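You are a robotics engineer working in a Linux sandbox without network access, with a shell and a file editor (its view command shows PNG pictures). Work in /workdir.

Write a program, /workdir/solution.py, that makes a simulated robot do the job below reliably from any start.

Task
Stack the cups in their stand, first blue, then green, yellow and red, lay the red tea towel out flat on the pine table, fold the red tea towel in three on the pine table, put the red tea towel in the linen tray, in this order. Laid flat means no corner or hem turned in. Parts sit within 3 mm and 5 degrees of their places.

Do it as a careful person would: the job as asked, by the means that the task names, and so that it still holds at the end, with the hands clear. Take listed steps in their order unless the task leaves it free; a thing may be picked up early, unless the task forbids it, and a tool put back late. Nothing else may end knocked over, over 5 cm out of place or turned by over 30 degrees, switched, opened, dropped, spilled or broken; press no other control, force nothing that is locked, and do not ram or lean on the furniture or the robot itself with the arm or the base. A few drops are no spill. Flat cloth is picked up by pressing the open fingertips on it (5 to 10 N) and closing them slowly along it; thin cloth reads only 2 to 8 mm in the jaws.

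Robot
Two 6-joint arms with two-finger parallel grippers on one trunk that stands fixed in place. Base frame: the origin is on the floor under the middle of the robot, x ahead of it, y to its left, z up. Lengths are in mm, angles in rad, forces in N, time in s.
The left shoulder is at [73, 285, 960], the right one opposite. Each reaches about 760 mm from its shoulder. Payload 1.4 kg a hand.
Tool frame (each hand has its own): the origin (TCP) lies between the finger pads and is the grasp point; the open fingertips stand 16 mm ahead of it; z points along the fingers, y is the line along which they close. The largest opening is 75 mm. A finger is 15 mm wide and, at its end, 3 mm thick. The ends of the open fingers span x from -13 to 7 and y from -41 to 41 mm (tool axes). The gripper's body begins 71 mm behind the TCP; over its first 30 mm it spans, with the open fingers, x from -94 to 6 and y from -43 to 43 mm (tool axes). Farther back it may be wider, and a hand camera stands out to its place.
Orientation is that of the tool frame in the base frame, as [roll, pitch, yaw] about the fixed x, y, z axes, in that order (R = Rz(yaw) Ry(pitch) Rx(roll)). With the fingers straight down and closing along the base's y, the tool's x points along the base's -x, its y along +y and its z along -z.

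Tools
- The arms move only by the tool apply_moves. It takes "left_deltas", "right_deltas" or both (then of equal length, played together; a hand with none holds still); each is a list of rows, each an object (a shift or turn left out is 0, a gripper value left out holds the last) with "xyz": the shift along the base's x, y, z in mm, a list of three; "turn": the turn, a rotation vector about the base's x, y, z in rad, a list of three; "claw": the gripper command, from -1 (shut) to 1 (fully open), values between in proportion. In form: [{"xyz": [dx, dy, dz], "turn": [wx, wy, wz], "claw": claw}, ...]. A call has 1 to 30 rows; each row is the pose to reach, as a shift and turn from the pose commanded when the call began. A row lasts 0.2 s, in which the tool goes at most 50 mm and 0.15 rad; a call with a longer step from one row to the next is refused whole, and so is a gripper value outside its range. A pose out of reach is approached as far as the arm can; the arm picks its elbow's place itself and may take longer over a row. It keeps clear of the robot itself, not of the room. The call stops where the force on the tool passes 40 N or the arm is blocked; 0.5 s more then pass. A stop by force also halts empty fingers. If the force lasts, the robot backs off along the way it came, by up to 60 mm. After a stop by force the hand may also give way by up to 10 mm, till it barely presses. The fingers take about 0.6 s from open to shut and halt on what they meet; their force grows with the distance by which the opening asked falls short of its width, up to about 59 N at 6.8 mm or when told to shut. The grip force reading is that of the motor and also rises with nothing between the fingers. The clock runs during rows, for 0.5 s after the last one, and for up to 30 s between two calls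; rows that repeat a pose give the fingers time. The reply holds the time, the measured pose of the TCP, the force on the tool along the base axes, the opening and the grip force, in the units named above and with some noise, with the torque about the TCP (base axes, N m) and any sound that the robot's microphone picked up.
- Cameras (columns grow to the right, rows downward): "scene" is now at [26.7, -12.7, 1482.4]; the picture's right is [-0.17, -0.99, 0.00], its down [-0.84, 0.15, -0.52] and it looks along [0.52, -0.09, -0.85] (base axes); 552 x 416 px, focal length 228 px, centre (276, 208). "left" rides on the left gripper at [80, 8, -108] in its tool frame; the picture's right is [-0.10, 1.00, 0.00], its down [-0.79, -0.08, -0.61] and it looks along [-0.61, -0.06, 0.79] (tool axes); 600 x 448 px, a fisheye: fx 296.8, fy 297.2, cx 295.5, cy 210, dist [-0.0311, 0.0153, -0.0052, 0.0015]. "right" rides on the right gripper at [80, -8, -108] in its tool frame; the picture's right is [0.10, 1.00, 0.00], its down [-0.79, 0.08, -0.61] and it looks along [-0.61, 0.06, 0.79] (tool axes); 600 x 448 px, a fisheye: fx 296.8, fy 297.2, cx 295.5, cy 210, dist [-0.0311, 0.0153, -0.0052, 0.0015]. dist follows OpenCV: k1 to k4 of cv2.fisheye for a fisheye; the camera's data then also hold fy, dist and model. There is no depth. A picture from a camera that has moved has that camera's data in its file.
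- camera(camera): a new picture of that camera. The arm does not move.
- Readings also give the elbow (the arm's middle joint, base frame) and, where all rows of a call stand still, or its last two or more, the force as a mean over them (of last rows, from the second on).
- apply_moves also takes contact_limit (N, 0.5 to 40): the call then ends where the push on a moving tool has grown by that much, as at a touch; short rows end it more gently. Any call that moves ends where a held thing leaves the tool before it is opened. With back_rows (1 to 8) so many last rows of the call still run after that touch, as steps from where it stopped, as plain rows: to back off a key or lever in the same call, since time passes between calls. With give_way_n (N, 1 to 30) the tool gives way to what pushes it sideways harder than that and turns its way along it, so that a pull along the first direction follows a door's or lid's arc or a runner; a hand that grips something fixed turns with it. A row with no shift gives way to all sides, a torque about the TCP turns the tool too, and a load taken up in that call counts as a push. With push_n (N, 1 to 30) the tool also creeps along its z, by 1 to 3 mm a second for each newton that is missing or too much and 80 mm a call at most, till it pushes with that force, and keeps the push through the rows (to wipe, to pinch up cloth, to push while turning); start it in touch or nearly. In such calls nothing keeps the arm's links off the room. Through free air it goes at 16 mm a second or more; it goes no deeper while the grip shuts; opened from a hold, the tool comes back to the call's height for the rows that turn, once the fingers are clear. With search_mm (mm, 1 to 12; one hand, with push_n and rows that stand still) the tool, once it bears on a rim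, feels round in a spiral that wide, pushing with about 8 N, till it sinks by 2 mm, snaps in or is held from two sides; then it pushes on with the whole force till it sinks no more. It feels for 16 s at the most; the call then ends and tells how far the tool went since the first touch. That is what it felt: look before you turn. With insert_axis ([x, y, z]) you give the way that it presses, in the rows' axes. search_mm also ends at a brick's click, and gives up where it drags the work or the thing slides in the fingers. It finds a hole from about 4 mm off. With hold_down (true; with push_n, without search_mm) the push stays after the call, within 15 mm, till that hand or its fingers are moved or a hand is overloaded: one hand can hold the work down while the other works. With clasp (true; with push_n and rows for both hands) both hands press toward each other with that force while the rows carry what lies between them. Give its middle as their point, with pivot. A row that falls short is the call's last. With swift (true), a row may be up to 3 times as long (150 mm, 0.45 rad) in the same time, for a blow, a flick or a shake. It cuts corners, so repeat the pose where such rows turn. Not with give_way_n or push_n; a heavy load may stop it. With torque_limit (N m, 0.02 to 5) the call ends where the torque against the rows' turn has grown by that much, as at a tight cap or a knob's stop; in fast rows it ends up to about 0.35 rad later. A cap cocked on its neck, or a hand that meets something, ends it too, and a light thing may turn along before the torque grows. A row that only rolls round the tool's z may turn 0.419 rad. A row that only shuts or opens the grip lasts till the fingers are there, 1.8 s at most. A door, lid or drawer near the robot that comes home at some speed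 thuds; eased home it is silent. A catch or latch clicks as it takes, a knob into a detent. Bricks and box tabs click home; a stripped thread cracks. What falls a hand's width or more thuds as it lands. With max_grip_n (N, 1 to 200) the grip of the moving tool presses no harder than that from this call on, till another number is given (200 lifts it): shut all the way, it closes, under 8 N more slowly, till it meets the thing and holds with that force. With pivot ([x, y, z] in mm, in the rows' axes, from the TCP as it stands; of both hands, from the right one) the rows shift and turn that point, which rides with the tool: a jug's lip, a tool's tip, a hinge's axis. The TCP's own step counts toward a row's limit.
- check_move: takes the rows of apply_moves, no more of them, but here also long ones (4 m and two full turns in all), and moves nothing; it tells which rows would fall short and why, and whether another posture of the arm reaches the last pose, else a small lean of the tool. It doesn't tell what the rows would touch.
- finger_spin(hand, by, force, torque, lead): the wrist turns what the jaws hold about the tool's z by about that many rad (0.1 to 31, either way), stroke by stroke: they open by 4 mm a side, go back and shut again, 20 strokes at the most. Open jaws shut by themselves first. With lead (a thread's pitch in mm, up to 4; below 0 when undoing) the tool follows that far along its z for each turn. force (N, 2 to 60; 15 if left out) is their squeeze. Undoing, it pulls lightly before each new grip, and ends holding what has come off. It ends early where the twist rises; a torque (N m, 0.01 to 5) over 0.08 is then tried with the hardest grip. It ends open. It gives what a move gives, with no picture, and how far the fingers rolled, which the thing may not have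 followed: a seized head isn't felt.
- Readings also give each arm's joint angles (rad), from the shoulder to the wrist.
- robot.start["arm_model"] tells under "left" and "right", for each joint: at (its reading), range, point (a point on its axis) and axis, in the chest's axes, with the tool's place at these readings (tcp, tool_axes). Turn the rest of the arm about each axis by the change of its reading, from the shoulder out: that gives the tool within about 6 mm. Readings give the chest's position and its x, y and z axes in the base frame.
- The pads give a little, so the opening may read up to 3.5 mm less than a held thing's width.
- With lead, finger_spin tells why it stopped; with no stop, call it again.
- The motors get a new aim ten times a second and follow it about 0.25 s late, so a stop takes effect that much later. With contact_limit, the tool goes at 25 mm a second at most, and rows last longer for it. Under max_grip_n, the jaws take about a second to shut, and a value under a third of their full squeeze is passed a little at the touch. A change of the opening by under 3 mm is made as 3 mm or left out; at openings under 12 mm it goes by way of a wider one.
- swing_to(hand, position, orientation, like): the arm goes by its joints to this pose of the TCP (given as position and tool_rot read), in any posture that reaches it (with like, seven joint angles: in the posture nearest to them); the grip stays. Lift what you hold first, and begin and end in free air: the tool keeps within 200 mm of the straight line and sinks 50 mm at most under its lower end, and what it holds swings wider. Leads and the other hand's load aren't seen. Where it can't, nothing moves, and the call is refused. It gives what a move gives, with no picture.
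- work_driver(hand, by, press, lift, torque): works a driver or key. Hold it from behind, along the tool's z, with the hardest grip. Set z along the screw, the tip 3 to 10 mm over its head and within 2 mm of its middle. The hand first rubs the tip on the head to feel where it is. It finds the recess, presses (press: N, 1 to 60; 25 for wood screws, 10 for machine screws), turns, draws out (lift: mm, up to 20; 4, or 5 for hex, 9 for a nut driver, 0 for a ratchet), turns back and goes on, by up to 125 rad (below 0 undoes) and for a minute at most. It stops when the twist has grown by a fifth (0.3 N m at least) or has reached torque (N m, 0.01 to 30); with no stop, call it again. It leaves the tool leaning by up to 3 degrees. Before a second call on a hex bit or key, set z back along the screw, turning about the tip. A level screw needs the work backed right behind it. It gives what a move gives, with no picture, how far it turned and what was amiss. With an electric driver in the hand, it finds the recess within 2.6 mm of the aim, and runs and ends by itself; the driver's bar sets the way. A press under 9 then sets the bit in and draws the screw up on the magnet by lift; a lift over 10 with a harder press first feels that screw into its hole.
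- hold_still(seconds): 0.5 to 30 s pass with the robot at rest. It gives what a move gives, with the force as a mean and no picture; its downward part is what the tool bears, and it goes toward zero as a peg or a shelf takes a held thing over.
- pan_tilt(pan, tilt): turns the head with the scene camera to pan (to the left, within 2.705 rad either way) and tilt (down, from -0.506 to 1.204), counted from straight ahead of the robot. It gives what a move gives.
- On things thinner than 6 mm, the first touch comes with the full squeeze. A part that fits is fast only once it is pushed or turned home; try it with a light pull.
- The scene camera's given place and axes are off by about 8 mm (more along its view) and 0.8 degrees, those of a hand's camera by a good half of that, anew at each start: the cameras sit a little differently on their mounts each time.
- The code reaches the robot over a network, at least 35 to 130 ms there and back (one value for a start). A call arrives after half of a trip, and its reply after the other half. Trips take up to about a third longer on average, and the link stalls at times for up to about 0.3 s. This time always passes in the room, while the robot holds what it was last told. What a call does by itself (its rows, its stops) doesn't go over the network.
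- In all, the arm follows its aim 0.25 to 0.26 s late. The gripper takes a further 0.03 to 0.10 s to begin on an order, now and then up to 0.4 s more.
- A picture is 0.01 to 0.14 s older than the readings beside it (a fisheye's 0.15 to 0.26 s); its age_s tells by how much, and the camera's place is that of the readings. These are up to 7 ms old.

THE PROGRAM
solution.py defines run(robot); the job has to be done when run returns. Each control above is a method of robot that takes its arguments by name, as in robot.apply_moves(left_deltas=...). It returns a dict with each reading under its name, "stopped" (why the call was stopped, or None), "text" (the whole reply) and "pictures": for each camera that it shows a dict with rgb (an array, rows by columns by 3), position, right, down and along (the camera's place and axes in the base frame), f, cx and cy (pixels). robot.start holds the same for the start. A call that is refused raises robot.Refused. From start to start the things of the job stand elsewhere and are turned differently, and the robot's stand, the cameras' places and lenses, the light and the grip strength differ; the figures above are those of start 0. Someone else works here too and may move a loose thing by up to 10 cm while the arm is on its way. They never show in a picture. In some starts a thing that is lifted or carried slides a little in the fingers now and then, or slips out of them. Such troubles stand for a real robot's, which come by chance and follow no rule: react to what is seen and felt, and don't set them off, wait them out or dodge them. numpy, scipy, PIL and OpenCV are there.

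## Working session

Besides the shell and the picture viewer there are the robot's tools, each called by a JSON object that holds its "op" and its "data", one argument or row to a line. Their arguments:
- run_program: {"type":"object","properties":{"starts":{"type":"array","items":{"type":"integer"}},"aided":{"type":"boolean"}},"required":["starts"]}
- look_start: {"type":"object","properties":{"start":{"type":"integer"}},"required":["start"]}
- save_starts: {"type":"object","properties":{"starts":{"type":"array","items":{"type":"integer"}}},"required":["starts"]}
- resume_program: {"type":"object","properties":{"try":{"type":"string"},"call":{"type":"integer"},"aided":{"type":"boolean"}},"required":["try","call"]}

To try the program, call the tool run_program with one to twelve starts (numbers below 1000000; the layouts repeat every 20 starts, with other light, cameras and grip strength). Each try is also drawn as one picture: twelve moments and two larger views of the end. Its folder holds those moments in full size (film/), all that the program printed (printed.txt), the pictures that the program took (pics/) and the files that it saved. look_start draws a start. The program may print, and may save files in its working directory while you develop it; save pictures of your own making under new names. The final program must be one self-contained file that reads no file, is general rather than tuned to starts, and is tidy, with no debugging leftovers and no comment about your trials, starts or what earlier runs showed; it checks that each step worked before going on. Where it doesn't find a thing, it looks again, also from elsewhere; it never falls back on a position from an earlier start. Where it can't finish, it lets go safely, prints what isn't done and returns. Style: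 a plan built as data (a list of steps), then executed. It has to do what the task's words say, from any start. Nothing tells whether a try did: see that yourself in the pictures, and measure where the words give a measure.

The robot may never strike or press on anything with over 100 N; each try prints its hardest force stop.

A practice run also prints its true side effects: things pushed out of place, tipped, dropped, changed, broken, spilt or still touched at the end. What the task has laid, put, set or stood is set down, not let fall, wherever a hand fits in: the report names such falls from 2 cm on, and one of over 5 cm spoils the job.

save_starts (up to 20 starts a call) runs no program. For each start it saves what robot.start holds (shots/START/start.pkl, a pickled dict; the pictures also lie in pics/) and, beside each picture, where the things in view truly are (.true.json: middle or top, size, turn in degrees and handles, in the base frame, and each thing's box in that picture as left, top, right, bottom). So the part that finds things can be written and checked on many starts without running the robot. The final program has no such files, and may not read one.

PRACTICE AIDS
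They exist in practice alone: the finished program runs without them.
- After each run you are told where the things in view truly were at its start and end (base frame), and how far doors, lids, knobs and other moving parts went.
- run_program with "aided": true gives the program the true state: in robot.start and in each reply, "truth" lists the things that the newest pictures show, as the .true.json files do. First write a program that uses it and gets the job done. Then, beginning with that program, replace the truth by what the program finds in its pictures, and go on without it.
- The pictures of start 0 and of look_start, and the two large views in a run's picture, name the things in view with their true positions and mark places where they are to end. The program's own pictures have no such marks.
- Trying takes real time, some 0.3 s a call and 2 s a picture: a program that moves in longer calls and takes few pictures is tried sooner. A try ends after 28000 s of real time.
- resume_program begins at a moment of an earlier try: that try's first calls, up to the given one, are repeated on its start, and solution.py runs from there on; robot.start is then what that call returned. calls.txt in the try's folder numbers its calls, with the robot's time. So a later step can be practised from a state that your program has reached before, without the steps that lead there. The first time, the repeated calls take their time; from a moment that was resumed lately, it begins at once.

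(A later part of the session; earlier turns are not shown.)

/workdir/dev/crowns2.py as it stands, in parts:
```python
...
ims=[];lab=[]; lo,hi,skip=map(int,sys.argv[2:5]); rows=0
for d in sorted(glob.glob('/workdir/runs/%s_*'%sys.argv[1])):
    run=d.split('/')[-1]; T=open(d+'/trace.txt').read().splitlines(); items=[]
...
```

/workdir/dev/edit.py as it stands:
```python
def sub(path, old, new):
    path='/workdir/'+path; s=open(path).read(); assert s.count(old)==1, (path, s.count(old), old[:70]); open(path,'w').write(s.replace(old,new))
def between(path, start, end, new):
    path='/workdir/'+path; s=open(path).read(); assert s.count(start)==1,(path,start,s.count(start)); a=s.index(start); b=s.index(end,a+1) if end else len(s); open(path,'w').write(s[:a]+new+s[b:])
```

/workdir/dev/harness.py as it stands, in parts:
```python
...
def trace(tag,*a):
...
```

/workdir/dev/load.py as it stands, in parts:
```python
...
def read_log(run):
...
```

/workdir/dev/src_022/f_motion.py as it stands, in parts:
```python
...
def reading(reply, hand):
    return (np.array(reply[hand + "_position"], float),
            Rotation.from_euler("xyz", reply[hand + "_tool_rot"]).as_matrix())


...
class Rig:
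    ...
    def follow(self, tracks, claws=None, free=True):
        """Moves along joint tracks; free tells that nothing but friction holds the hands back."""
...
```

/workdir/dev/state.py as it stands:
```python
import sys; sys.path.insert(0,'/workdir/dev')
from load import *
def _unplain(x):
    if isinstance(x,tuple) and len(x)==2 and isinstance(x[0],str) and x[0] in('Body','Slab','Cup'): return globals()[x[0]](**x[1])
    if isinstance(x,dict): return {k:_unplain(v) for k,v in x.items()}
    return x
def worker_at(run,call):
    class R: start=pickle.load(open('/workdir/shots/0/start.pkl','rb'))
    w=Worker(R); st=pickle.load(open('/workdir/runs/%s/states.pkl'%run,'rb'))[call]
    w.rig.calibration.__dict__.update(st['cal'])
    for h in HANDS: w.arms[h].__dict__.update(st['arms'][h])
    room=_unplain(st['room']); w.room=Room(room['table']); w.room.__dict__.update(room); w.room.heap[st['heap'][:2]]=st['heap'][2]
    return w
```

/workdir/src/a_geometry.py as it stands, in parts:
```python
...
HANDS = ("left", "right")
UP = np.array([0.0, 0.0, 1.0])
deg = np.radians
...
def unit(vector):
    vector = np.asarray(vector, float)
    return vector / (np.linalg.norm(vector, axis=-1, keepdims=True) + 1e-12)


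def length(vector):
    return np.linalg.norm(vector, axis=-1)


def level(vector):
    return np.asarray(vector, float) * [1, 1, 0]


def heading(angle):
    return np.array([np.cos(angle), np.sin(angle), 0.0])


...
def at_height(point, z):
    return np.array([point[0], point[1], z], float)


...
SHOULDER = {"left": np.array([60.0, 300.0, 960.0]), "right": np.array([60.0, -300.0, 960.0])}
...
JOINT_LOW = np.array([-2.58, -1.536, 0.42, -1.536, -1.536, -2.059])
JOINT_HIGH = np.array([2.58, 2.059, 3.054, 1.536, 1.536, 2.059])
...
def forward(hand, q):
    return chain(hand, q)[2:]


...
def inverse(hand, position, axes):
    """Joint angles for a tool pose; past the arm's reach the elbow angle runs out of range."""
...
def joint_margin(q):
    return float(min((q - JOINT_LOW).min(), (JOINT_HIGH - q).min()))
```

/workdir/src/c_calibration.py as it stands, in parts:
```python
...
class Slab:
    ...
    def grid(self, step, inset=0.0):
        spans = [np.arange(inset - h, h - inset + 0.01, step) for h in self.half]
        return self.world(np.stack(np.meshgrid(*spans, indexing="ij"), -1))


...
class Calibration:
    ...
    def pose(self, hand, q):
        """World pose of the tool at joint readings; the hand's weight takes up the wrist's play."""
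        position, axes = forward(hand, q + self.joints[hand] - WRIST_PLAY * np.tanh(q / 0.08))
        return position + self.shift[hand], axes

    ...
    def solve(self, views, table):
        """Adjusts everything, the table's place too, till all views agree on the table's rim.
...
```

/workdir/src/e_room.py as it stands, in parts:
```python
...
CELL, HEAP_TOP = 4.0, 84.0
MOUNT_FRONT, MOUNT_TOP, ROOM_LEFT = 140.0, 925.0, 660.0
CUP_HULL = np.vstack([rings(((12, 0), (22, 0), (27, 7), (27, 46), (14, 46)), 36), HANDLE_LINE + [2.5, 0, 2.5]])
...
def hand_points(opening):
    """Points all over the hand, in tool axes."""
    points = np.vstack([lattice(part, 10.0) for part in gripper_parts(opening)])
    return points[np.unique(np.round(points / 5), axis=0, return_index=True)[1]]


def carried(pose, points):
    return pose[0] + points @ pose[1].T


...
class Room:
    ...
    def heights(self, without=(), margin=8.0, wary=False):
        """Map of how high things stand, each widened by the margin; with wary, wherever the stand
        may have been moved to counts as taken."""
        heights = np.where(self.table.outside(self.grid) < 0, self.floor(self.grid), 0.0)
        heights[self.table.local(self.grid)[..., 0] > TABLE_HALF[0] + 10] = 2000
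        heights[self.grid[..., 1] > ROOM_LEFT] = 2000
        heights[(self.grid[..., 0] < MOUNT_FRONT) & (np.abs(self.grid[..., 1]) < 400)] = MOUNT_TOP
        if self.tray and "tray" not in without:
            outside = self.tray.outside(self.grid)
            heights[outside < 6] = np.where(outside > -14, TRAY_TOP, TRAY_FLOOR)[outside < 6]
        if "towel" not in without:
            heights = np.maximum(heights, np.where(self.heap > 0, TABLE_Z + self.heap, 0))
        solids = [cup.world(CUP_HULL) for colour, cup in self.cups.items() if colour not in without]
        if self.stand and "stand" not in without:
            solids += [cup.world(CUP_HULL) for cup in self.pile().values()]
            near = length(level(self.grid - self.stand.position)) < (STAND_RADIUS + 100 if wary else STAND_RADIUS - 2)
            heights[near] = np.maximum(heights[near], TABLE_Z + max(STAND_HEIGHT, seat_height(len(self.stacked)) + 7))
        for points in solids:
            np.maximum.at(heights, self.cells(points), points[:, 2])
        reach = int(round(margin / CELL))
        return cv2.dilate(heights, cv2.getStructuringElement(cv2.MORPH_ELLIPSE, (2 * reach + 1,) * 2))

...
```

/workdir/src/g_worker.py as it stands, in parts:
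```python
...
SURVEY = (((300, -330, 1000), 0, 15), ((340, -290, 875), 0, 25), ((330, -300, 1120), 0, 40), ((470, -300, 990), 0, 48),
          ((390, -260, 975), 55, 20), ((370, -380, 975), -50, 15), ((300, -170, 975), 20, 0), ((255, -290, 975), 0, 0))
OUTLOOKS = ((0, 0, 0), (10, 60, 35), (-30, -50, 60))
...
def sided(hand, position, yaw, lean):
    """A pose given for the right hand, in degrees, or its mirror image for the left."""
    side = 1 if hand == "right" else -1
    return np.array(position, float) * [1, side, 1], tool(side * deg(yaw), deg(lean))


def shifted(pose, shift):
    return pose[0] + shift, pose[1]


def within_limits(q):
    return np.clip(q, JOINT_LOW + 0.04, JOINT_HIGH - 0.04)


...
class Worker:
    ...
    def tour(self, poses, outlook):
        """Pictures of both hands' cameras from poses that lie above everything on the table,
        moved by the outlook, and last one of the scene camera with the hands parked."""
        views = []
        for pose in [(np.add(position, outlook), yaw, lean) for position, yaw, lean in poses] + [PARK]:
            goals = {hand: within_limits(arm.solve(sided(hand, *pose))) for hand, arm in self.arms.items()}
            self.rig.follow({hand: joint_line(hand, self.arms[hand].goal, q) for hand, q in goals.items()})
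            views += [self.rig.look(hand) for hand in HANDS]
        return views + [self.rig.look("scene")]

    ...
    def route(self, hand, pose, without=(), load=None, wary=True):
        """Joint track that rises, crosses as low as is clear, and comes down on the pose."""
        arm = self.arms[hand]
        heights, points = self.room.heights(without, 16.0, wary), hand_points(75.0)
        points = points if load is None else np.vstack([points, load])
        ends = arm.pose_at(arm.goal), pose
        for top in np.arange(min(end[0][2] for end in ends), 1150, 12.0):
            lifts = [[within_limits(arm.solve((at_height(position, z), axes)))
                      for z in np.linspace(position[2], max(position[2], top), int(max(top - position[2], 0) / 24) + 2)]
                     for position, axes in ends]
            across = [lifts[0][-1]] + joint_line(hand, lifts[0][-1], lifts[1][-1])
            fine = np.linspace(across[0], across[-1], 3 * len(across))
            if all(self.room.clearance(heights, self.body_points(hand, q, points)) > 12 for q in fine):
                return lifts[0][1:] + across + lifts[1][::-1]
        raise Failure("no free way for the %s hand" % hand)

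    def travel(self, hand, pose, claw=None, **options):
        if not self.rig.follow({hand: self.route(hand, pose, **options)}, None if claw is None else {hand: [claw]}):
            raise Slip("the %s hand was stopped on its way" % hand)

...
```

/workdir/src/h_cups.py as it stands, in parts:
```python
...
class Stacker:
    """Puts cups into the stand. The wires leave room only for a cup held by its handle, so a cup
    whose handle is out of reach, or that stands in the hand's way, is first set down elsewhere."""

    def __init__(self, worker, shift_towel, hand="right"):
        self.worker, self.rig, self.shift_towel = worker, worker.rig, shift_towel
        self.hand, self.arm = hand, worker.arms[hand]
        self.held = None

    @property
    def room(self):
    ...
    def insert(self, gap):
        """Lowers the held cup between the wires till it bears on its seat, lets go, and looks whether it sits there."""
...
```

```bash
cd /workdir; cat > dev/seeerr.py <<'E'
import sys,re; sys.path.insert(0,'/workdir/dev')
from state import *
rows=[]
for d in sorted(glob.glob('runs/039_*')+glob.glob('runs/040_*')+glob.glob('runs/032_*')):
    run=d.split('/')[-1]; log=read_log(run); 
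    for line in open(d+'/trace.txt'):
        m=re.match(r'(\d+) \d+s see (\w+) \[(.*?)\].*?\[(.*?)\] y(\S+) t(\S+) m(\S+) (True|False)',line)
        if not m: continue
        n=int(m[1]); new=np.array(m[4].split(),float); old=np.array(m[3].split(),float)
        T=[t for t in log[n][2].get('truth') or [] if 'stacking' in t['name']]
        if not T: continue
        F=np.array([np.array(t['centre'])-10*heading(deg(t['yaw']))-23*UP for t in T]); f=F[length(F-old).argmin()]
        k=n
        while 'right_position' not in log[k][2]: k-=1
        q=inverse('right',*reading(log[k][2],'right')); rows.append((run,n,m[2],new-f,float(m[7]),q,log[k][2]['right_contact_force'],length(old-f)))
pickle.dump(rows,open('/tmp/seeerr.pkl','wb'))
rows=[r for r in rows if r[7]<25]
for r in sorted(rows,key=lambda r:-length(r[3][:2]))[:25]: print(r[0],r[1],r[2],r[3].round(),r[4],r[5],r[6])
print(len(rows))
for r in sorted(rows,key=lambda r:r[5][2])[:25]: print(r[0],r[1],r[2],r[3].round(),r[4],r[5],r[6])
E
python3 dev/seeerr.py
```

```text
040_start160 60 yellow [25. 15. -3.] 0.07 [-0.1   1.13  0.75  1.27  0.61 -1.48] [-7.2, 1.5, 1.6]
040_start160 34 yellow [ -6. -20.  -5.] 0.07 [-0.1   1.16  0.74  1.28  0.61 -1.51] [-8.8, 1.8, 0.0]
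040_start160 136 yellow [-19.  -8.  -8.] 0.67 [ 0.03  1.13  0.59  1.27 -0.01 -0.01] [4.0, -0.2, 1.0]
032_start130 32 blue [ 16. -11.   1.] 0.45 [-0.02  1.14  0.7   1.16 -0.34  1.04] [-7.9, 0.5, 0.4]
040_start166 45 blue [-19.  -1.  -2.] 0.99 [-0.28  1.2   0.56  1.36 -0.09 -0.08] [5.2, -1.2, 1.1]
039_start148 80 blue [17. -8.  0.] 0.49 [-0.42  1.1   0.71  1.17  0.01  0.02] [-5.6, 2.4, -1.3]
039_start140 32 yellow [-12. -13.  -2.] 0.17 [-0.09  1.12  0.75  1.25  0.59 -1.29] [-6.8, 1.2, -0.5]
039_start148 57 blue [ 11. -11.   6.] 0.26 [-0.41  1.04  0.81  1.1   0.04 -0.09] [-6.1, 2.0, -1.8]
039_start148 32 blue [13. -7. -1.] 0.5 [-0.42  1.21  0.57  1.23  0.    0.08] [-2.5, 0.8, -0.6]
040_start160 111 yellow [ 13.   6. -10.] 0.57 [ 0.01  0.97  1.07  0.91 -0.03  0.19] [-6.4, 0.3, -1.4]
039_start143 241 yellow [13. -5.  1.] 0.57 [-0.12  0.55  2.56 -0.96  0.    0.08] [-2.8, -0.7, 1.9]
039_start143 275 red [12. -5.  1.] 0.63 [-0.2   0.53  2.56 -0.95  0.09  0.02] [-2.7, 0.2, 2.1]
040_start160 164 blue [13.  0. -1.] 0.59 [ 0.16  0.55  2.69 -0.96 -0.06  0.  ] [-1.5, -0.1, 1.9]
040_start160 241 red [13.  1. -0.] 0.75 [-0.69  0.7   2.02 -0.04  0.83 -0.91] [-0.1, -1.4, 1.5]
039_start144 183 red [11. -6.  5.] 0.8 [-0.26  0.61  2.41 -0.83  0.02 -0.05] [-1.7, 0.9, 1.4]
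040_start164 44 yellow [-8. -9. 10.] 0.87 [ 0.26  0.99  1.06  1.28 -0.24 -1.17] [0.8, 0.0, 0.6]
032_start128 95 yellow [10. -6. -3.] 0.94 [-0.36 -0.26  2.75 -0.28  0.02 -0.01] [1.9, -1.2, 0.1]
039_start149 174 yellow [-11.  -5.  -4.] 0.47 [-0.12  0.53  2.7  -1.03  0.03  0.  ] [-0.9, 1.0, 2.6]
032_start127 32 blue [-12.  -1.   8.] 0.93 [-0.29  0.96  1.05  1.24 -0.02  0.23] [1.0, -0.3, 1.1]
039_start143 214 yellow [ 9. -7.  1.] 0.47 [-0.14  0.54  2.57 -0.97  0.06  0.04] [-0.9, 1.2, 0.4]
039_start149 199 yellow [-11.  -3.   1.] 0.68 [-0.12 -0.06  2.6  -0.34  0.05 -0.  ] [-0.4, -0.6, 2.1]
040_start160 86 yellow [ -5. -10.  -6.] 0.07 [-0.1   1.09  0.85  1.21  0.6  -1.48] [-7.3, 1.2, 0.0]
032_start137 75 green [-11.   2.   3.] 0.95 [-0.61  0.99  0.94  0.9   0.34 -0.87] [-1.9, 0.5, 1.0]
039_start147 126 yellow [-8.  8.  7.] 0.94 [-0.67  0.52  1.85  0.88  0.15  0.86] [-2.1, 1.4, 1.0]
039_start140 55 yellow [-10.  -4. -12.] 0.95 [-0.1   1.1   0.8   1.22  0.6  -1.29] [-8.1, 1.4, -1.0]
558
039_start150 34 blue [-2.  0.  8.] 0.94 [-0.08  1.27  0.42  1.31 -0.13  0.72] [3.9, 0.3, -0.4]
039_start148 114 blue [-2. -3.  7.] 0.9 [ 0.67  1.27  0.42  1.23  0.06 -0.17] [-2.0, -0.9, -0.3]
032_start128 32 blue [-1. -4.  5.] 0.89 [-0.41  1.24  0.47  1.31  0.12 -0.53] [-2.2, 1.2, -0.4]
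040_start160 147 yellow [-1. -0. -1.] 0.86 [ 0.13  1.27  0.5   1.13 -0.28  0.59] [8.4, 1.1, -1.6]
039_start151 32 blue [-4.  5.  6.] 0.96 [ 0.13  1.29  0.52  0.77 -0.46  0.61] [6.2, 0.7, -0.3]
040_start172 129 green [-4.  0.  9.] 0.89 [-0.45  1.23  0.53  1.4  -0.02  0.4 ] [3.4, -2.4, 0.3]
039_start142 104 green [-5. -1.  6.] 0.9 [-0.2   1.21  0.54  1.14  0.36 -0.91] [7.0, -2.1, 0.5]
039_start142 75 blue [-5. -1.  7.] 0.82 [-0.23  1.22  0.54  1.34  0.   -0.33] [-1.2, 1.3, -0.6]
032_start130 57 blue [-1.  1.  8.] 0.93 [-0.08  1.23  0.54  1.23 -0.07  0.41] [-0.8, 0.5, -0.9]
032_start121 32 blue [-4.  3.  5.] 0.96 [-0.45  1.2   0.55  1.03 -0.2   0.5 ] [-6.1, 2.1, 0.2]
039_start145 50 blue [ 0. -3.  7.] 0.82 [-0.25  1.23  0.55  0.96  0.09 -0.2 ] [0.4, -0.2, -1.9]
039_start143 62 blue [-3. -4.  3.] 0.94 [-0.27  1.22  0.56  1.04  0.65 -1.03] [-4.5, 2.0, -0.5]
039_start146 39 green [ 3. -0.  6.] 0.83 [ 0.34  1.2   0.56  1.33 -0.01  0.86] [-5.5, -2.0, -0.1]
039_start151 64 green [-6.  5.  7.] 0.88 [-0.12  1.19  0.56  1.25 -0.08  0.5 ] [-4.5, -0.2, -0.9]
040_start166 45 blue [-19.  -1.  -2.] 0.99 [-0.28  1.2   0.56  1.36 -0.09 -0.08] [5.2, -1.2, 1.1]
039_start148 32 blue [13. -7. -1.] 0.5 [-0.42  1.21  0.57  1.23  0.    0.08] [-2.5, 0.8, -0.6]
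040_start161 32 blue [-2.  3.  3.] 0.96 [-0.45  1.19  0.57  1.03 -0.2   0.51] [-4.4, 1.6, -0.8]
039_start142 40 red [-4. -2.  7.] 0.81 [ 0.02  1.21  0.58  1.32  0.01 -0.51] [-1.8, -0.2, -1.1]
040_start164 191 red [-7. -1.  5.] 0.8 [-0.34  1.17  0.59  1.4   0.02  0.77] [-2.0, 0.9, -1.6]
040_start166 39 green [-2. -2.  4.] 0.81 [ 0.33  1.18  0.59  1.31 -0.    0.86] [-6.1, -2.1, -0.5]
040_start160 136 yellow [-19.  -8.  -8.] 0.67 [ 0.03  1.13  0.59  1.27 -0.01 -0.01] [4.0, -0.2, 1.0]
032_start131 65 green [-5.  2.  6.] 0.89 [-0.12  1.18  0.59  1.21 -0.08  0.5 ] [-0.8, 1.0, 0.7]
040_start162 51 blue [-7. -0.  7.] 0.8 [-0.38  1.21  0.59  1.33  0.    0.79] [0.9, -0.7, -1.8]
040_start162 39 red [-7.  2.  4.] 0.78 [ 0.03  1.18  0.62  1.33  0.   -0.49] [-2.4, -0.8, -2.0]
040_start164 39 green [-7. -2.  8.] 0.81 [-0.2   1.19  0.63  1.34  0.01 -0.85] [-0.6, -0.5, 0.0]
```

```bash
cd /workdir; cat > dev/shortfall.py <<'E'
import sys,re; sys.path.insert(0,'/workdir/dev')
from state import *
for d in sorted(sum([glob.glob('runs/%s_*'%p) for p in sys.argv[1:]],[])):
    run=d.split('/')[-1]
    try: log=read_log(run)
    except Exception: continue
    for n,e in enumerate(log):
        if e and 'out of reach' in e[2].get('text',''):
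            for line in e[2]['text'].split('\n'):
                if 'out of reach' in line and ('body' in line or 'meet' in line):
                    h=line.split()[0]; p=reading(e[2],h); P=carried(p,hand_points(75.)); q=inverse(h,*p)
                    low=P[P[:,2]<960]; k=low[:,0].argmin() if len(low) else 0
                    print(run,n,h,line[line.find('(')+1:][:90],p[0].round(),q,'minx low',low[k].round() if len(low) else None)
E
python3 dev/shortfall.py 031 032 039 040 | cut -c1-250 | awk 'NR<=60'
```

```text
031_start102 620 right row 20: the arm would meet the other arm; short by 8.0 mm and 0.017 rad) [408. 102. 876.] [ 0.99  1.18  0.45  1.5  -0.66  1.86] minx low [281. 189. 934.]
031_start102 628 right row 21: the arm would meet the other arm; short by 4.0 mm and 0.0 rad) [414.  86. 909.] [ 0.95  1.02  0.62  1.41 -0.63  1.7 ] minx low [280. 167. 946.]
031_start104 487 right row 20: the arm would meet the other arm; short by 7.0 mm and 0.035 rad) [ 391.  -71. 1026.] [ 0.6   0.45  1.07  1.37 -0.13  0.53] minx low None
031_start104 490 right row 1: the arm would meet the other arm; short by 24.0 mm and 0.105 rad) [ 388.  -67. 1025.] [ 0.61  0.46  1.07  1.37 -0.11  0.54] minx low None
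031_start104 493 right row 1: the arm would meet the other arm; short by 25.0 mm and 0.105 rad) [ 386.  -64. 1025.] [ 0.61  0.45  1.07  1.36 -0.1   0.54] minx low None
031_start104 533 left row 1: the arm would meet the robot's body; short by 3.0 mm and 0.0 rad) [231. -16. 749.] [-1.02  0.83  1.63  0.75 -0.02 -0.36] minx low [144.  23. 879.]
031_start104 541 left row 3: the arm would meet the robot's body; short by 3.0 mm and 0.0 rad) [226. -13. 750.] [-1.03  0.82  1.64  0.75 -0.03 -0.36] minx low [140.  25. 881.]
031_start104 555 left row 1: the arm would meet the robot's body; short by 4.0 mm and 0.0 rad) [229. -12. 746.] [-1.02  0.83  1.65  0.73 -0.02 -0.36] minx low [142.  27. 876.]
031_start104 556 left row 1: the arm would meet the robot's body; short by 4.0 mm and 0.0 rad) [229. -12. 745.] [-1.02  0.83  1.65  0.73 -0.02 -0.36] minx low [142.  27. 875.]
031_start104 565 left row 1: the arm would meet the robot's body; short by 6.0 mm and 0.017 rad) [229. -13. 750.] [-1.02  0.81  1.65  0.74 -0.03 -0.35] minx low [142.  28. 880.]
031_start104 573 left row 4: the arm would meet the robot's body; short by 3.0 mm and 0.0 rad) [230. -14. 751.] [-1.02  0.82  1.64  0.75 -0.02 -0.37] minx low [143.  24. 881.]
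031_start111 284 left row 15: the arm would meet the other arm; short by 29.0 mm and 0.035 rad) [472. 101. 859.] [-0.47  0.68  1.38  0.81  0.19 -0.52] minx low [335. 110. 944.]
031_start111 286 left row 1: the arm would meet the other arm; short by 28.0 mm and 0.07 rad) [474. 100. 859.] [-0.47  0.68  1.38  0.8   0.19 -0.53] minx low [336. 109. 943.]
031_start111 288 left row 1: the arm would meet the other arm; short by 17.0 mm and 0.035 rad) [474.  99. 859.] [-0.47  0.68  1.38  0.8   0.19 -0.53] minx low [336. 108. 943.]
031_start111 290 left row 1: the arm would meet the other arm; short by 32.0 mm and 0.07 rad) [476.  98. 855.] [-0.47  0.69  1.38  0.79  0.19 -0.52] minx low [338. 109. 938.]
031_start111 293 left row 1: the arm would meet the other arm; short by 21.0 mm and 0.052 rad) [476.  98. 855.] [-0.47  0.69  1.38  0.79  0.19 -0.52] minx low [338. 109. 938.]
031_start111 295 left row 3: the arm would meet the other arm; short by 12.0 mm and 0.052 rad) [476.  96. 827.] [-0.47  0.79  1.33  0.8   0.14 -0.45] minx low [345.  72. 919.]
031_start111 297 left row 1: the arm would meet the other arm; short by 11.0 mm and 0.0 rad) [474.  97. 834.] [-0.46  0.79  1.29  0.86  0.14 -0.45] minx low [345.  72. 928.]
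031_start111 298 left row 3: the arm would meet the other arm; short by 35.0 mm and 0.07 rad) [474.  97. 834.] [-0.46  0.79  1.29  0.86  0.14 -0.44] minx low [345.  73. 928.]
031_start111 300 left row 1: the arm would meet the other arm; short by 11.0 mm and 0.105 rad) [474.  98. 834.] [-0.46  0.79  1.29  0.85  0.14 -0.44] minx low [345.  73. 928.]
031_start111 301 left row 1: the arm would meet the other arm; short by 21.0 mm and 0.07 rad) [474.  98. 834.] [-0.46  0.79  1.29  0.85  0.14 -0.44] minx low [345.  73. 928.]
031_start111 303 left row 1: the arm would meet the other arm; short by 35.0 mm and 0.052 rad) [473.  97. 834.] [-0.47  0.79  1.29  0.85  0.14 -0.44] minx low [344.  72. 927.]
031_start111 306 left row 1: the arm would meet the other arm; short by 34.0 mm and 0.07 rad) [473.  97. 834.] [-0.47  0.79  1.29  0.85  0.14 -0.44] minx low [344.  72. 928.]
031_start111 308 left row 1: the arm would meet the other arm; short by 24.0 mm and 0.035 rad) [473.  96. 834.] [-0.47  0.79  1.29  0.86  0.14 -0.44] minx low [344.  72. 928.]
031_start111 310 left row 1: the arm would meet the other arm; short by 25.0 mm and 0.0 rad) [473.  96. 834.] [-0.47  0.79  1.29  0.85  0.14 -0.44] minx low [344.  72. 928.]
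031_start111 311 left row 3: the arm would meet the other arm; short by 36.0 mm and 0.14 rad) [473.  96. 834.] [-0.47  0.79  1.29  0.86  0.14 -0.44] minx low [344.  72. 928.]
031_start111 313 left row 1: the arm would meet the other arm; short by 11.0 mm and 0.105 rad) [473.  96. 834.] [-0.47  0.79  1.29  0.85  0.14 -0.44] minx low [344.  72. 928.]
031_start111 315 left row 1: the arm would meet the other arm; short by 39.0 mm and 0.052 rad) [473.  97. 834.] [-0.47  0.79  1.29  0.85  0.14 -0.44] minx low [344.  72. 928.]
031_start111 317 left row 1: the arm would meet the other arm; short by 38.0 mm and 0.035 rad) [473.  97. 834.] [-0.47  0.79  1.29  0.85  0.14 -0.44] minx low [344.  72. 928.]
031_start111 320 left row 1: the arm would meet the other arm; short by 37.0 mm and 0.052 rad) [473.  97. 834.] [-0.47  0.79  1.29  0.85  0.14 -0.44] minx low [344.  72. 927.]
031_start111 322 left row 1: the arm would meet the other arm; short by 26.0 mm and 0.035 rad) [473.  96. 834.] [-0.47  0.79  1.29  0.85  0.14 -0.44] minx low [344.  72. 927.]
031_start111 324 left row 1: the arm would meet the other arm; short by 26.0 mm and 0.0 rad) [473.  96. 834.] [-0.47  0.79  1.29  0.85  0.14 -0.44] minx low [344.  72. 927.]
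031_start111 325 left row 3: the arm would meet the other arm; short by 36.0 mm and 0.105 rad) [473.  96. 833.] [-0.47  0.79  1.29  0.85  0.14 -0.44] minx low [344.  72. 927.]
031_start111 327 left row 1: the arm would meet the other arm; short by 27.0 mm and 0.14 rad) [473.  97. 833.] [-0.47  0.79  1.29  0.86  0.14 -0.44] minx low [345.  72. 927.]
031_start111 329 left row 1: the arm would meet the other arm; short by 38.0 mm and 0.035 rad) [473.  97. 834.] [-0.47  0.79  1.29  0.86  0.14 -0.44] minx low [344.  72. 927.]
031_start111 331 left row 1: the arm would meet the other arm; short by 37.0 mm and 0.035 rad) [473.  97. 833.] [-0.47  0.79  1.29  0.85  0.14 -0.44] minx low [345.  72. 927.]
031_start111 334 left row 1: the arm would meet the other arm; short by 37.0 mm and 0.035 rad) [473.  97. 834.] [-0.47  0.79  1.29  0.86  0.14 -0.44] minx low [344.  72. 928.]
031_start111 336 left row 1: the arm would meet the other arm; short by 29.0 mm and 0.017 rad) [473.  97. 834.] [-0.47  0.79  1.29  0.86  0.14 -0.44] minx low [344.  72. 927.]
031_start111 338 left row 1: the arm would meet the other arm; short by 24.0 mm and 0.0 rad) [473.  97. 834.] [-0.47  0.79  1.29  0.86  0.14 -0.44] minx low [344.  72. 928.]
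031_start111 340 left row 1: the arm would meet the other arm; short by 25.0 mm and 0.0 rad) [473.  97. 834.] [-0.47  0.79  1.29  0.86  0.14 -0.44] minx low [344.  72. 928.]
031_start111 471 left row 1: the arm would meet the other arm; short by 15.0 mm and 0.017 rad) [285. 113. 758.] [-0.59  0.57  2.06  0.53 -0.04 -0.58] minx low [189.  93. 887.]
031_start111 471 right row 1: the arm would meet the other arm; short by 10.0 mm and 0.017 rad) [288. -28. 760.] [0.75 0.69 1.83 0.6  0.07 0.8 ] minx low [189. -52. 885.]
032_start121 296 right row 3: the arm would meet the other arm; short by 10.0 mm and 0.035 rad) [572.  14. 816.] [ 0.55  1.03  1.04  0.42 -0.04  0.09] minx low [423. -36. 852.]
032_start121 297 right row 1: the arm would meet the other arm; short by 13.0 mm and 0.035 rad) [573.  15. 816.] [ 0.55  1.03  1.04  0.42 -0.04  0.09] minx low [424. -35. 852.]
032_start121 393 left row 1: the arm would meet the other arm; short by 26.0 mm and 0.017 rad) [514.  13. 869.] [-0.55  0.81  1.17  0.67 -0.07  0.12] minx low [385.  91. 928.]
032_start127 236 left row 10: the arm would meet the other arm; short by 3.0 mm and 0.052 rad) [518.  45. 817.] [-0.48  0.91  1.17  0.67 -0.15  0.19] minx low [398. 125. 890.]
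032_start127 242 left row 26: the arm would meet the other arm; short by 10.0 mm and 0.07 rad) [ 461.   61. 1000.] [-0.58  0.47  1.2   0.98  0.2  -0.37] minx low None
032_start127 502 right row 3: the arm would meet the robot's body; short by 5.0 mm and 0.017 rad) [257. -80. 758.] [0.72 0.52 2.14 0.47 0.   0.92] minx low [152. -82. 880.]
032_start129 303 left row 15: the arm would meet the other arm; short by 6.0 mm and 0.017 rad) [530. 137. 864.] [-0.34  0.87  1.04  0.96 -0.06  0.34] minx low [412. 201. 954.]
032_start129 305 left row 1: the arm would meet the other arm; short by 4.0 mm and 0.052 rad) [531. 133. 861.] [-0.35  0.87  1.04  0.94 -0.07  0.34] minx low [413. 199. 949.]
032_start129 338 left row 4: the arm would meet the robot's body; short by 6.0 mm and 0.017 rad) [232. 186. 758.] [-0.65  0.29  2.52  0.26  0.02  0.24] minx low [143. 255. 873.]
032_start129 397 left row 4: the arm would meet the robot's body; short by 6.0 mm and 0.017 rad) [216. 191. 755.] [-0.61  0.47  2.34  0.51  0.01 -0.06] minx low [136. 211. 893.]
032_start130 450 left row 4: the arm would meet the robot's body; short by 5.0 mm and 0.017 rad) [198. 134. 755.] [-0.62  0.65  2.14  0.69 -0.2  -0.5 ] minx low [148. 118. 908.]
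032_start132 245 left row 4: the arm would meet the robot's body; short by 6.0 mm and 0.017 rad) [214.  85. 757.] [-0.82  0.69  1.95  0.74 -0.1  -0.45] minx low [143.  85. 902.]
032_start132 304 left row 10: the arm would meet the other arm; short by 8.0 mm and 0.14 rad) [520.  55. 826.] [-0.45  0.91  1.14  0.72 -0.19  0.29] minx low [408. 144. 899.]
032_start132 310 left row 24: the arm would meet the other arm; short by 10.0 mm and 0.105 rad) [467.  51. 994.] [-0.56  0.5   1.18  0.96  0.15 -0.44] minx low None
032_start132 313 left row 1: the arm would meet the other arm; short by 7.0 mm and 0.122 rad) [468.  51. 994.] [-0.56  0.5   1.18  0.96  0.15 -0.44] minx low None
032_start132 316 left row 1: the arm would meet the other arm; short by 5.0 mm and 0.087 rad) [466.  52. 998.] [-0.56  0.51  1.15  1.    0.15 -0.44] minx low None
032_start132 316 right row 1: the arm would meet the other arm; short by 8.0 mm and 0.035 rad) [ 463.  -69. 1005.] [ 0.56  0.56  1.02  1.15 -0.21  0.4 ] minx low None
032_start132 319 left row 1: the arm would meet the other arm; short by 24.0 mm and 0.052 rad) [ 466.   52. 1000.] [-0.56  0.5   1.15  1.    0.15 -0.44] minx low None
```

```bash
cd /workdir; python3 dev/shortfall.py 039 040 | cut -c1-230 | awk 'NR<=40'; cat src/i_pinching.py
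```

```text
039_start143 446 left row 11: the arm would meet the robot's body; short by 5.0 mm and 0.017 rad) [335. 253. 753.] [-0.31  0.3   2.73 -0.44  0.36 -0.5 ] minx low [180. 228. 790.]
039_start146 674 left row 11: the arm would meet the robot's body; short by 11.0 mm and 0.035 rad) [322. 199. 762.] [-0.56  0.28  2.66 -0.25  0.5  -0.75] minx low [167. 172. 796.]
039_start146 677 left row 7: the arm would meet the other arm; short by 4.0 mm and 0.087 rad) [355. 164. 775.] [-0.49  0.39  2.26  0.18  0.25 -0.54] minx low [213. 169. 851.]
039_start148 553 right row 1: the arm would meet the other arm; short by 9.0 mm and 0.0 rad) [ 637. -128.  934.] [ 0.33  0.84  0.96  0.58 -0.2   0.16] minx low [ 477. -118.  949.]
039_start150 370 right row 1: the arm would meet the robot's body; short by 15.0 mm and 0.035 rad) [253. -66. 759.] [0.77 0.59 2.02 0.56 0.02 0.73] minx low [155. -47. 885.]
039_start150 517 left row 3: the arm would meet the robot's body; short by 5.0 mm and 0.017 rad) [247. 173. 757.] [-0.48  0.42  2.35  0.41 -0.03 -0.48] minx low [151. 197. 885.]
039_start151 260 left row 2: the arm would meet the other arm; short by 6.0 mm and 0.0 rad) [449. 136. 817.] [-0.39  0.72  1.49  0.8   0.1  -0.46] minx low [326. 146. 922.]
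039_start151 604 right row 3: the arm would meet the robot's body; short by 7.0 mm and 0.017 rad) [244. 152. 759.] [1.05 1.13 1.01 1.02 0.14 1.37] minx low [158. 157. 895.]
039_start151 613 right row 4: the arm would meet the robot's body; short by 12.0 mm and 0.035 rad) [251. 157. 764.] [1.06 1.11 1.01 1.   0.08 1.39] minx low [156. 163. 894.]
039_start151 614 right row 1: the arm would meet the robot's body; short by 19.0 mm and 0.017 rad) [249. 158. 758.] [1.06 1.12 1.02 0.99 0.09 1.39] minx low [154. 163. 888.]
039_start151 624 right row 2: the arm would meet the robot's body; short by 3.0 mm and 0.0 rad) [254. 156. 764.] [1.07 1.08 1.06 0.99 0.02 1.51] minx low [154. 176. 889.]
039_start151 625 right row 1: the arm would meet the robot's body; short by 14.0 mm and 0.017 rad) [257. 168. 764.] [1.07 1.11 1.   0.99 0.04 1.52] minx low [157. 185. 890.]
040_start172 195 right row 5: the arm would meet the robot's body; short by 19.0 mm and 0.035 rad) [ 239. -414.  819.] [-0.83 -0.02  2.57  0.42  0.21  0.5 ] minx low [ 160. -323.  926.]
040_start172 220 right row 3: the arm would meet the robot's body; short by 4.0 mm and 0.052 rad) [ 238. -415.  819.] [-0.83  0.    2.55  0.44  0.2   0.5 ] minx low [ 161. -424.  859.]
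040_start172 245 right row 4: the arm would meet the robot's body; short by 2.0 mm and 0.052 rad) [ 239. -415.  817.] [-0.83 -0.    2.56  0.42  0.2   0.51] minx low [ 160. -442.  960.]
040_start172 270 right row 4: the arm would meet the robot's body; short by 17.0 mm and 0.017 rad) [ 240. -415.  817.] [-0.84  0.01  2.55  0.42  0.22  0.5 ] minx low [ 159. -445.  958.]
040_start172 295 right row 4: the arm would meet the robot's body; short by 18.0 mm and 0.017 rad) [ 240. -414.  818.] [-0.84  0.    2.56  0.42  0.22  0.5 ] minx low [ 158. -443.  959.]
040_start172 320 right row 4: the arm would meet the robot's body; short by 20.0 mm and 0.035 rad) [ 239. -416.  817.] [-0.84 -0.    2.56  0.41  0.22  0.49] minx low [ 157. -445.  959.]
040_start172 345 right row 4: the arm would meet the robot's body; short by 17.0 mm and 0.052 rad) [ 239. -416.  819.] [-0.84 -0.01  2.55  0.42  0.21  0.5 ] minx low [ 161. -443.  952.]
040_start172 370 right row 4: the arm would meet the robot's body; short by 8.0 mm and 0.0 rad) [ 239. -414.  816.] [-0.79 -0.02  2.57  0.4   0.14  0.54] minx low [ 163. -420.  857.]
040_start172 395 right row 3: the arm would meet the robot's body; short by 8.0 mm and 0.0 rad) [ 237. -410.  814.] [-0.78 -0.01  2.57  0.41  0.14  0.55] minx low [ 162. -417.  857.]


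# ---------------------------------------------------------------- handling cloth

OTHER = {"left": "right", "right": "left"}
SIDE = {"left": 1, "right": -1}
FINGER_END = np.array([2.0, 0.0, 16.0])
TOUCH_Z = TABLE_Z + 6
JOINT_STIFFNESS = 1000 * np.array([80.0, 80.0, 80.0, 10.0, 10.0, 10.0])
HELD_OPENING, WIPE_OPENING, EASY_ELBOW = 0.8, 14.0, 1.1
POSTURES = sorted((0.8 * toe ** 2 + lean ** 2, toe, lean)
                  for toe, lean in product(deg(np.arange(-96, 97, 6)), deg(np.arange(-24, 118, 3))))
PINCH_POSTURES = [(cost, toe, lean) for cost, toe, lean in POSTURES if abs(toe) < deg(55) and lean < deg(64)]


class Spot(NamedTuple):
    """A place for the fingertips. They close across the heading yaw; tilt swings them ahead of the robot."""
    point: np.ndarray
    yaw: float = 0.0
    tilt: float = 0.0

    def at(self, height):
        return self._replace(point=at_height(self.point, TOUCH_Z + height))

    def by(self, shift):
        return self._replace(point=self.point + shift)


def abreast(middle, span, yaw=0.0, toe=0.0, turn=0.0):
    """Spots for both hands side by side, facing yaw; each hand toes in, and both turn, by the angles given."""
    across = heading(yaw + np.pi / 2)
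    return {hand: Spot(middle + SIDE[hand] * span / 2 * across, yaw + turn - SIDE[hand] * toe) for hand in HANDS}


def elbow_room(hand, spots):
    """The way to the other hand, and how far this one may reach out along it."""
    if OTHER[hand] not in spots:
        return UP, np.inf
    gap = level(spots[OTHER[hand]].point - spots[hand].point)
    own, other = (hand_points(50.0) @ tool(spots[name].yaw).T @ unit(gap) for name in (hand, OTHER[hand]))
    return unit(gap), (length(gap) + own.max() + other.min()) / 2 - 9


class Pincher:
    """Takes hold of cloth and moves it."""

    def __init__(self, worker):
        self.worker, self.rig, self.arms = worker, worker.rig, worker.arms
        self.spots, self.holders = {}, set()
        self.heights = None

    def mind_room(self):
        self.heights = self.worker.room.heights({"towel"}, 8.0)
        self.heights[self.heights <= BOARD_TOP] = TABLE_Z - 8

    def posture(self, hand, spots, postures=POSTURES, margin=0.07):
        """Joint angles that put the fingertips on the hand's spot: as upright and as true to its heading
        as the room, the other hand and an easy bend of the elbow allow. None if there are none."""
        point, yaw, tilt = spots[hand]
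        way, room = elbow_room(hand, spots)
        points, least, best = np.vstack([hand_points(50.0), FINGER_END]), np.inf, None
        for cost, toe, lean in postures:
            if cost > least:
                break
            axes = rot([0, -tilt, 0]) @ tool(yaw + toe, lean)
            pose = point - axes @ FINGER_END + 5 * abs(np.sin(lean)) * UP, axes
            q = self.arms[hand].solve(pose)
            cost += 4 * max(EASY_ELBOW - q[2], 0) ** 2
            if (cost < least and joint_margin(q) > margin and ((carried(pose, points) - point) @ way).max() < room
                    and self.worker.fits(hand, pose, self.heights, points, 2.0, margin)):
                least, best = cost, q
        return best

    def can_pinch(self, hand, spots):
        return self.posture(hand, {**self.spots, **spots}, PINCH_POSTURES) is not None

    def on_floor(self, spot):
        return spot.at(self.worker.room.floor(spot.point) - TABLE_Z)

    def fingertips(self, hand):
        return carried(self.arms[hand].pose, FINGER_END)

    def joints(self, hand):
        """Joint angles for the hand's spot, or for one a little above it."""
        for rise in (0, 10, 20, 45):
            q = self.posture(hand, {**self.spots, hand: self.spots[hand].by(rise * UP)})
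            if q is not None:
                return q
        raise Slip("the %s hand cannot reach %s" % (hand, np.round(self.spots[hand].point)))

    def glide(self, *stages, step=22.0, opening=None, free=True):
        """Takes the fingertips along straight lines through the stages, each a spot for every hand."""
        tracks, before = {hand: [self.arms[hand].goal] for hand in stages[0]}, dict(self.spots)
        try:
            for stage in stages:
                parts = int(max(length(spot.point - self.spots[hand].point) for hand, spot in stage.items()) / 45) + 1
                first = dict(self.spots)
                for share in np.linspace(0, 1, parts + 1)[1:]:
                    self.spots.update({hand: Spot(*(a + share * (b - a) for a, b in zip(first[hand], spot)))
                                       for hand, spot in stage.items()})
                    goals = {hand: self.joints(hand) for hand in stage}
                    rows = max(max(length(forward(hand, q)[0] - forward(hand, tracks[hand][-1])[0]) / step,
                                   np.abs(q - tracks[hand][-1]).max() / (0.006 * step)) for hand, q in goals.items())
                    for hand, q in goals.items():
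                        tracks[hand] += list(np.linspace(tracks[hand][-1], q, max(round(rows), 1) + 1)[1:])
        except Slip:
            self.spots = before
            raise
        claws = None if opening is None else {hand: [claw_for(opening)] for hand in tracks}
        done = self.rig.follow({hand: track[1:] for hand, track in tracks.items()}, claws, free)
        if not done:
            self.spots.update({hand: self.spots[hand]._replace(point=self.fingertips(hand)) for hand in tracks})
        return done

    def carry(self, *stages, step=20.0):
        """A glide during which the cloth has to stay in the fingers."""
        for _ in range(3):
            done = self.glide(*stages, step=step, free=False)
            if self.holding(self.holders) != self.holders:
                break
            if done:
                return
            hand = min(stages[0])
            stages = stages[np.argmin([length(stage[hand].point - self.spots[hand].point) for stage in stages]):]
        raise Slip("the towel slipped")

    def moved(self, hands, shift):
        return {hand: self.spots[hand].by(shift) for hand in hands}

    def hover(self, spots):
        """Brings the open hands to where their fingers point at the spots from a little way off."""
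        self.spots.update({hand: spot.by(10 * UP) for hand, spot in spots.items()})
        poses = {hand: self.arms[hand].pose_at(self.joints(hand)) for hand in spots}
        poses = {hand: shifted(pose, 10 * UP - 85 * pose[1][:, 2]) for hand, pose in poses.items()}
        self.spots.update({hand: spots[hand]._replace(point=carried(pose, FINGER_END)) for hand, pose in poses.items()})
        self.rig.follow({hand: self.worker.route(hand, pose) for hand, pose in poses.items()}, {hand: [1.0] for hand in spots})

    def bear(self, hand, force, shifts):
        """Joint aims that take the goal through the shifts and press the fingertips down without
        letting them slide."""
        arm = self.arms[hand]
        track = [arm.solve(shifted(arm.pose_at(arm.goal), shift)) for shift in shifts]
        arm.goal = track[-1]
        give = jacobian(hand, arm.goal)[:3].T @ -UP / JOINT_STIFFNESS
        return [aim + part * give for aim, part in zip(arm.aims(track)[0], np.broadcast_to(force, len(track)))]

    def press(self, hands, force):
        """Presses the fingertips down on their spots, going deeper till the table is felt."""
        for hand in hands:
            self.arms[hand].goal = self.joints(hand)
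        done = self.rig.send({hand: self.bear(hand, force * np.linspace(0, 1, 4), np.zeros((4, 3))) for hand in hands})
        for _ in range(3):
            hands = [hand for hand in hands if self.arms[hand].force[2] < 0.55 * force]
            if not done or not hands:
                break
            done = self.rig.send({hand: self.bear(hand, force, [-3.5 * UP]) for hand in hands})
        return done

    def stroke(self, shifts, force, *openings):
        """Moves the pressing fingertips along the cloth, a row for each opening."""
        shares = np.linspace(0, 1, len(openings) + 1)[1:, None]
        self.spots.update({hand: self.spots[hand].by(shift) for hand, shift in shifts.items()})
        return self.rig.send({hand: self.bear(hand, force, shares * shift) for hand, shift in shifts.items()},
                             {hand: [claw_for(opening) for opening in openings] for hand in shifts})

    def work_fingers(self, hands, *openings):
        return self.rig.call([{hand: (self.arms[hand].aim, claw_for(opening)) for hand in hands} for opening in openings], {})

    def pinch(self, spots, opening, force, feeds=None):
        """Presses the fingertips on the cloth, shuts them and lifts them a little. While it shuts,
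        a hand moves along its feed, so that one finger leaves the cloth under it where it is."""
        self.glide({hand: spot.by(55 * UP) for hand, spot in spots.items()}, opening=opening)
        pressed = self.glide({hand: spot.by(8 * UP) for hand, spot in spots.items()}, step=13.0, free=False)
        self.spots.update(spots)
        pressed = self.press(spots, force if pressed else force / 2)
        trace("pressed", *[err(self.rig, hand) for hand in spots])
        if not (pressed and feeds and self.stroke({hand: feeds[hand] * opening / 2 for hand in spots}, force, 0.0, 0.0)):
            self.work_fingers(spots, 0.0)
        trace("pinched", *[err(self.rig, hand) for hand in spots])
        for _ in range(2):
            if self.glide({hand: self.spots[hand].at(30) for hand in spots}, step=12.0, free=False):
                break
        self.holders |= self.holding(spots)
        for hand in spots: trace("PINCH", hand, opening, force, bool(feeds), "roll %.0f lean %.0f elbow %.2f" % (np.degrees(self.arms[hand].q[5]), np.degrees(np.arccos(-self.arms[hand].pose[1][2, 2])), self.arms[hand].q[2]), self.arms[hand].opening)

    def holding(self, hands):
        return {hand for hand in hands if self.arms[hand].opening > HELD_OPENING}

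    def rise(self, hands):
        self.holders -= set(hands)
        with suppress(Slip):
            self.glide(self.moved(hands, 25 * UP), self.moved(hands, 90 * UP), step=18.0, free=False)

    def let_go(self, hands, opening=40.0):
        self.work_fingers(hands, opening / 2, opening)
        self.rise(hands)

    def smooth_out(self, ways, opening, force):
        """Lets go with the fingertips on the table, so that the outer finger draws the pleat out."""
        self.spots.update({hand: self.on_floor(self.spots[hand]) for hand in ways})
        self.press(ways, force)
        trace("smooth", *[err(self.rig, hand) for hand in ways])
        openings = np.linspace(0, opening, 5)
        if not self.stroke({hand: way * opening / 2 for hand, way in ways.items()}, force, *openings[1:]):
            self.work_fingers(ways, opening)
        trace("smoothed", *[err(self.rig, hand) for hand in ways])
        self.rise(ways)

    def wipe(self, hand, spot, shift, force):
        """Draws the cloth over the table with the shut fingertips."""
        spot = self.on_floor(spot)
        if not (self.can_pinch(hand, {hand: spot}) and self.can_pinch(hand, {hand: spot.by(shift)})):
            raise Slip("the %s hand has no room to wipe" % hand)
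        self.glide({hand: spot.by(45 * UP)}, opening=WIPE_OPENING)
        self.glide({hand: spot.by(8 * UP)}, step=13.0, free=False)
        self.spots[hand] = spot
        if self.press([hand], force):
            trace("wipe", err(self.rig, hand))
            self.stroke({hand: shift}, force, *[WIPE_OPENING] * int(length(shift) / 8 + 2))
        trace("wiped", shift, err(self.rig, hand))
        self.rise([hand])

    def shake(self):
        """Shakes the hanging cloth out."""
        self.rig.call([{hand: (shifted(self.arms[hand].aim, -drop * UP), None) for hand in self.holders}
                       for drop in (120, 120, 0, 0) * 4], {"swift": True})

    def park(self, hands=HANDS):
        self.spots = {hand: spot for hand, spot in self.spots.items() if hand not in hands}
        self.worker.park(hands)

    def span(self):
        return length(self.spots["left"].point - self.spots["right"].point)

    def stretch(self, most):
        """Parts the hands till the cloth between them pulls; returns how far apart they then are."""
        while True:
            across = unit(self.spots["left"].point - self.spots["right"].point)
            apart = length(self.fingertips("left") - self.fingertips("right"))
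            trace("stretch", self.span(), apart, self.arms["left"].opening, self.arms["right"].opening)
            if self.span() - apart > 14 or self.span() > most:
                return apart
            self.carry({hand: self.spots[hand].by(13 * SIDE[hand] * across) for hand in HANDS}, step=14.0)
```

```bash
cd /workdir/dev; cat > /tmp/ed1.py <<'E'
import sys; sys.path.insert(0,'/workdir/dev')
from edit import *
sub('src/e_room.py','MOUNT_FRONT, MOUNT_TOP, ROOM_LEFT = 140.0, 925.0, 660.0','MOUNT_FRONT, MOUNT_SIDE, MOUNT_TOP, ROOM_LEFT = 152.0, 440.0, 925.0, 660.0')
sub('src/e_room.py','(np.abs(self.grid[..., 1]) < 400)','(np.abs(self.grid[..., 1]) < MOUNT_SIDE)')
sub('src/g_worker.py','''def within_limits(q):
    return np.clip(q, JOINT_LOW + 0.04, JOINT_HIGH - 0.04)
''','''def within_reach(arm, pose):
    """Joint angles for a pose; one that is too far off is drawn in towards the shoulder."""
    q, inward = arm.solve(pose), unit(level(SHOULDER[arm.hand] - pose[0]))
    if q[2] < JOINT_LOW[2] + 0.04:
        far, near = 0.0, 256.0
        while near - far > 1:
            middle = (far + near) / 2
            far, near = (middle, near) if arm.solve(shifted(pose, middle * inward))[2] < JOINT_LOW[2] + 0.04 else (far, middle)
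        q = arm.solve(shifted(pose, near * inward))
    return np.clip(q, JOINT_LOW + 0.04, JOINT_HIGH - 0.04)
''')
sub('src/g_worker.py','within_limits(arm.solve(sided(hand, *pose)))','within_reach(arm, sided(hand, *pose))')
sub('src/g_worker.py','within_limits(arm.solve((at_height(position, z), axes)))','within_reach(arm, (at_height(position, z), axes))')
sub('src/g_worker.py','''        if not self.rig.follow({hand: self.route(hand, pose, **options)}, None if claw is None else {hand: [claw]}):
''','''        track = self.route(hand, pose, **options)
        if not self.rig.follow({hand: track + track[-1:]}, None if claw is None else {hand: [claw]}):
''')
E
python3 /tmp/ed1.py; grep -n "within_limits" ../src/*.py; cd ..; python3 - <<'E'
import sys; sys.path.insert(0,'/workdir/dev')
from state import *
w=worker_at('040_start160',32); a=w.arms['right']
for hand in HANDS:
  for o in OUTLOOKS:
    for p,y,l in SURVEY:
        q=w.arms[hand].solve(sided(hand,np.add(p,o),y,l))
        if joint_margin(q)<.04: print(hand,o,p,q)
log=read_log('040_start160'); pose=reading(log[33][2],'right')
for q in w.route('right',(pose[0]+[0,-5,8],pose[1])): print(q,forward('right',q)[0].round())
E
```

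```text
left (10, 60, 35) (300, -170, 975) [-0.6   0.35  1.31  1.5  -0.   -0.29]
left (-30, -50, 60) (300, -170, 975) [-0.35  0.02  1.61  1.53 -0.   -0.04]
left (-30, -50, 60) (255, -290, 975) [ 0.19 -0.19  1.8   1.55 -0.    0.15]
right (10, 60, 35) (300, -170, 975) [ 0.6   0.42  1.23  1.58 -0.03  0.23]
right (-30, -50, 60) (300, -170, 975) [ 0.36  0.08  1.56  1.59 -0.03 -0.01]
right (-30, -50, 60) (255, -290, 975) [-0.14 -0.15  1.78  1.6  -0.03 -0.16]
[-0.1   1.15  0.66  1.36  0.61 -1.49] [ 566. -290.  834.]
[-0.1   1.15  0.58  1.44  0.61 -1.49] [ 566. -290.  852.]
[-0.1   1.17  0.47  1.5   0.61 -1.49] [ 573. -291.  870.]
[-0.1   1.17  0.47  1.5   0.61 -1.49] [ 573. -291.  870.]
[-0.1   1.16  0.49  1.5   0.6  -1.52] [ 571. -294.  870.]
[-0.1   1.16  0.49  1.5   0.6  -1.52] [ 571. -294.  870.]
[-0.1   1.21  0.47  1.5   0.6  -1.52] [ 569. -293.  850.]
[-0.1   1.24  0.49  1.5   0.6  -1.51] [ 562. -292.  831.]
[-0.1   1.28  0.49  1.49  0.6  -1.51] [ 558. -291.  812.]
```

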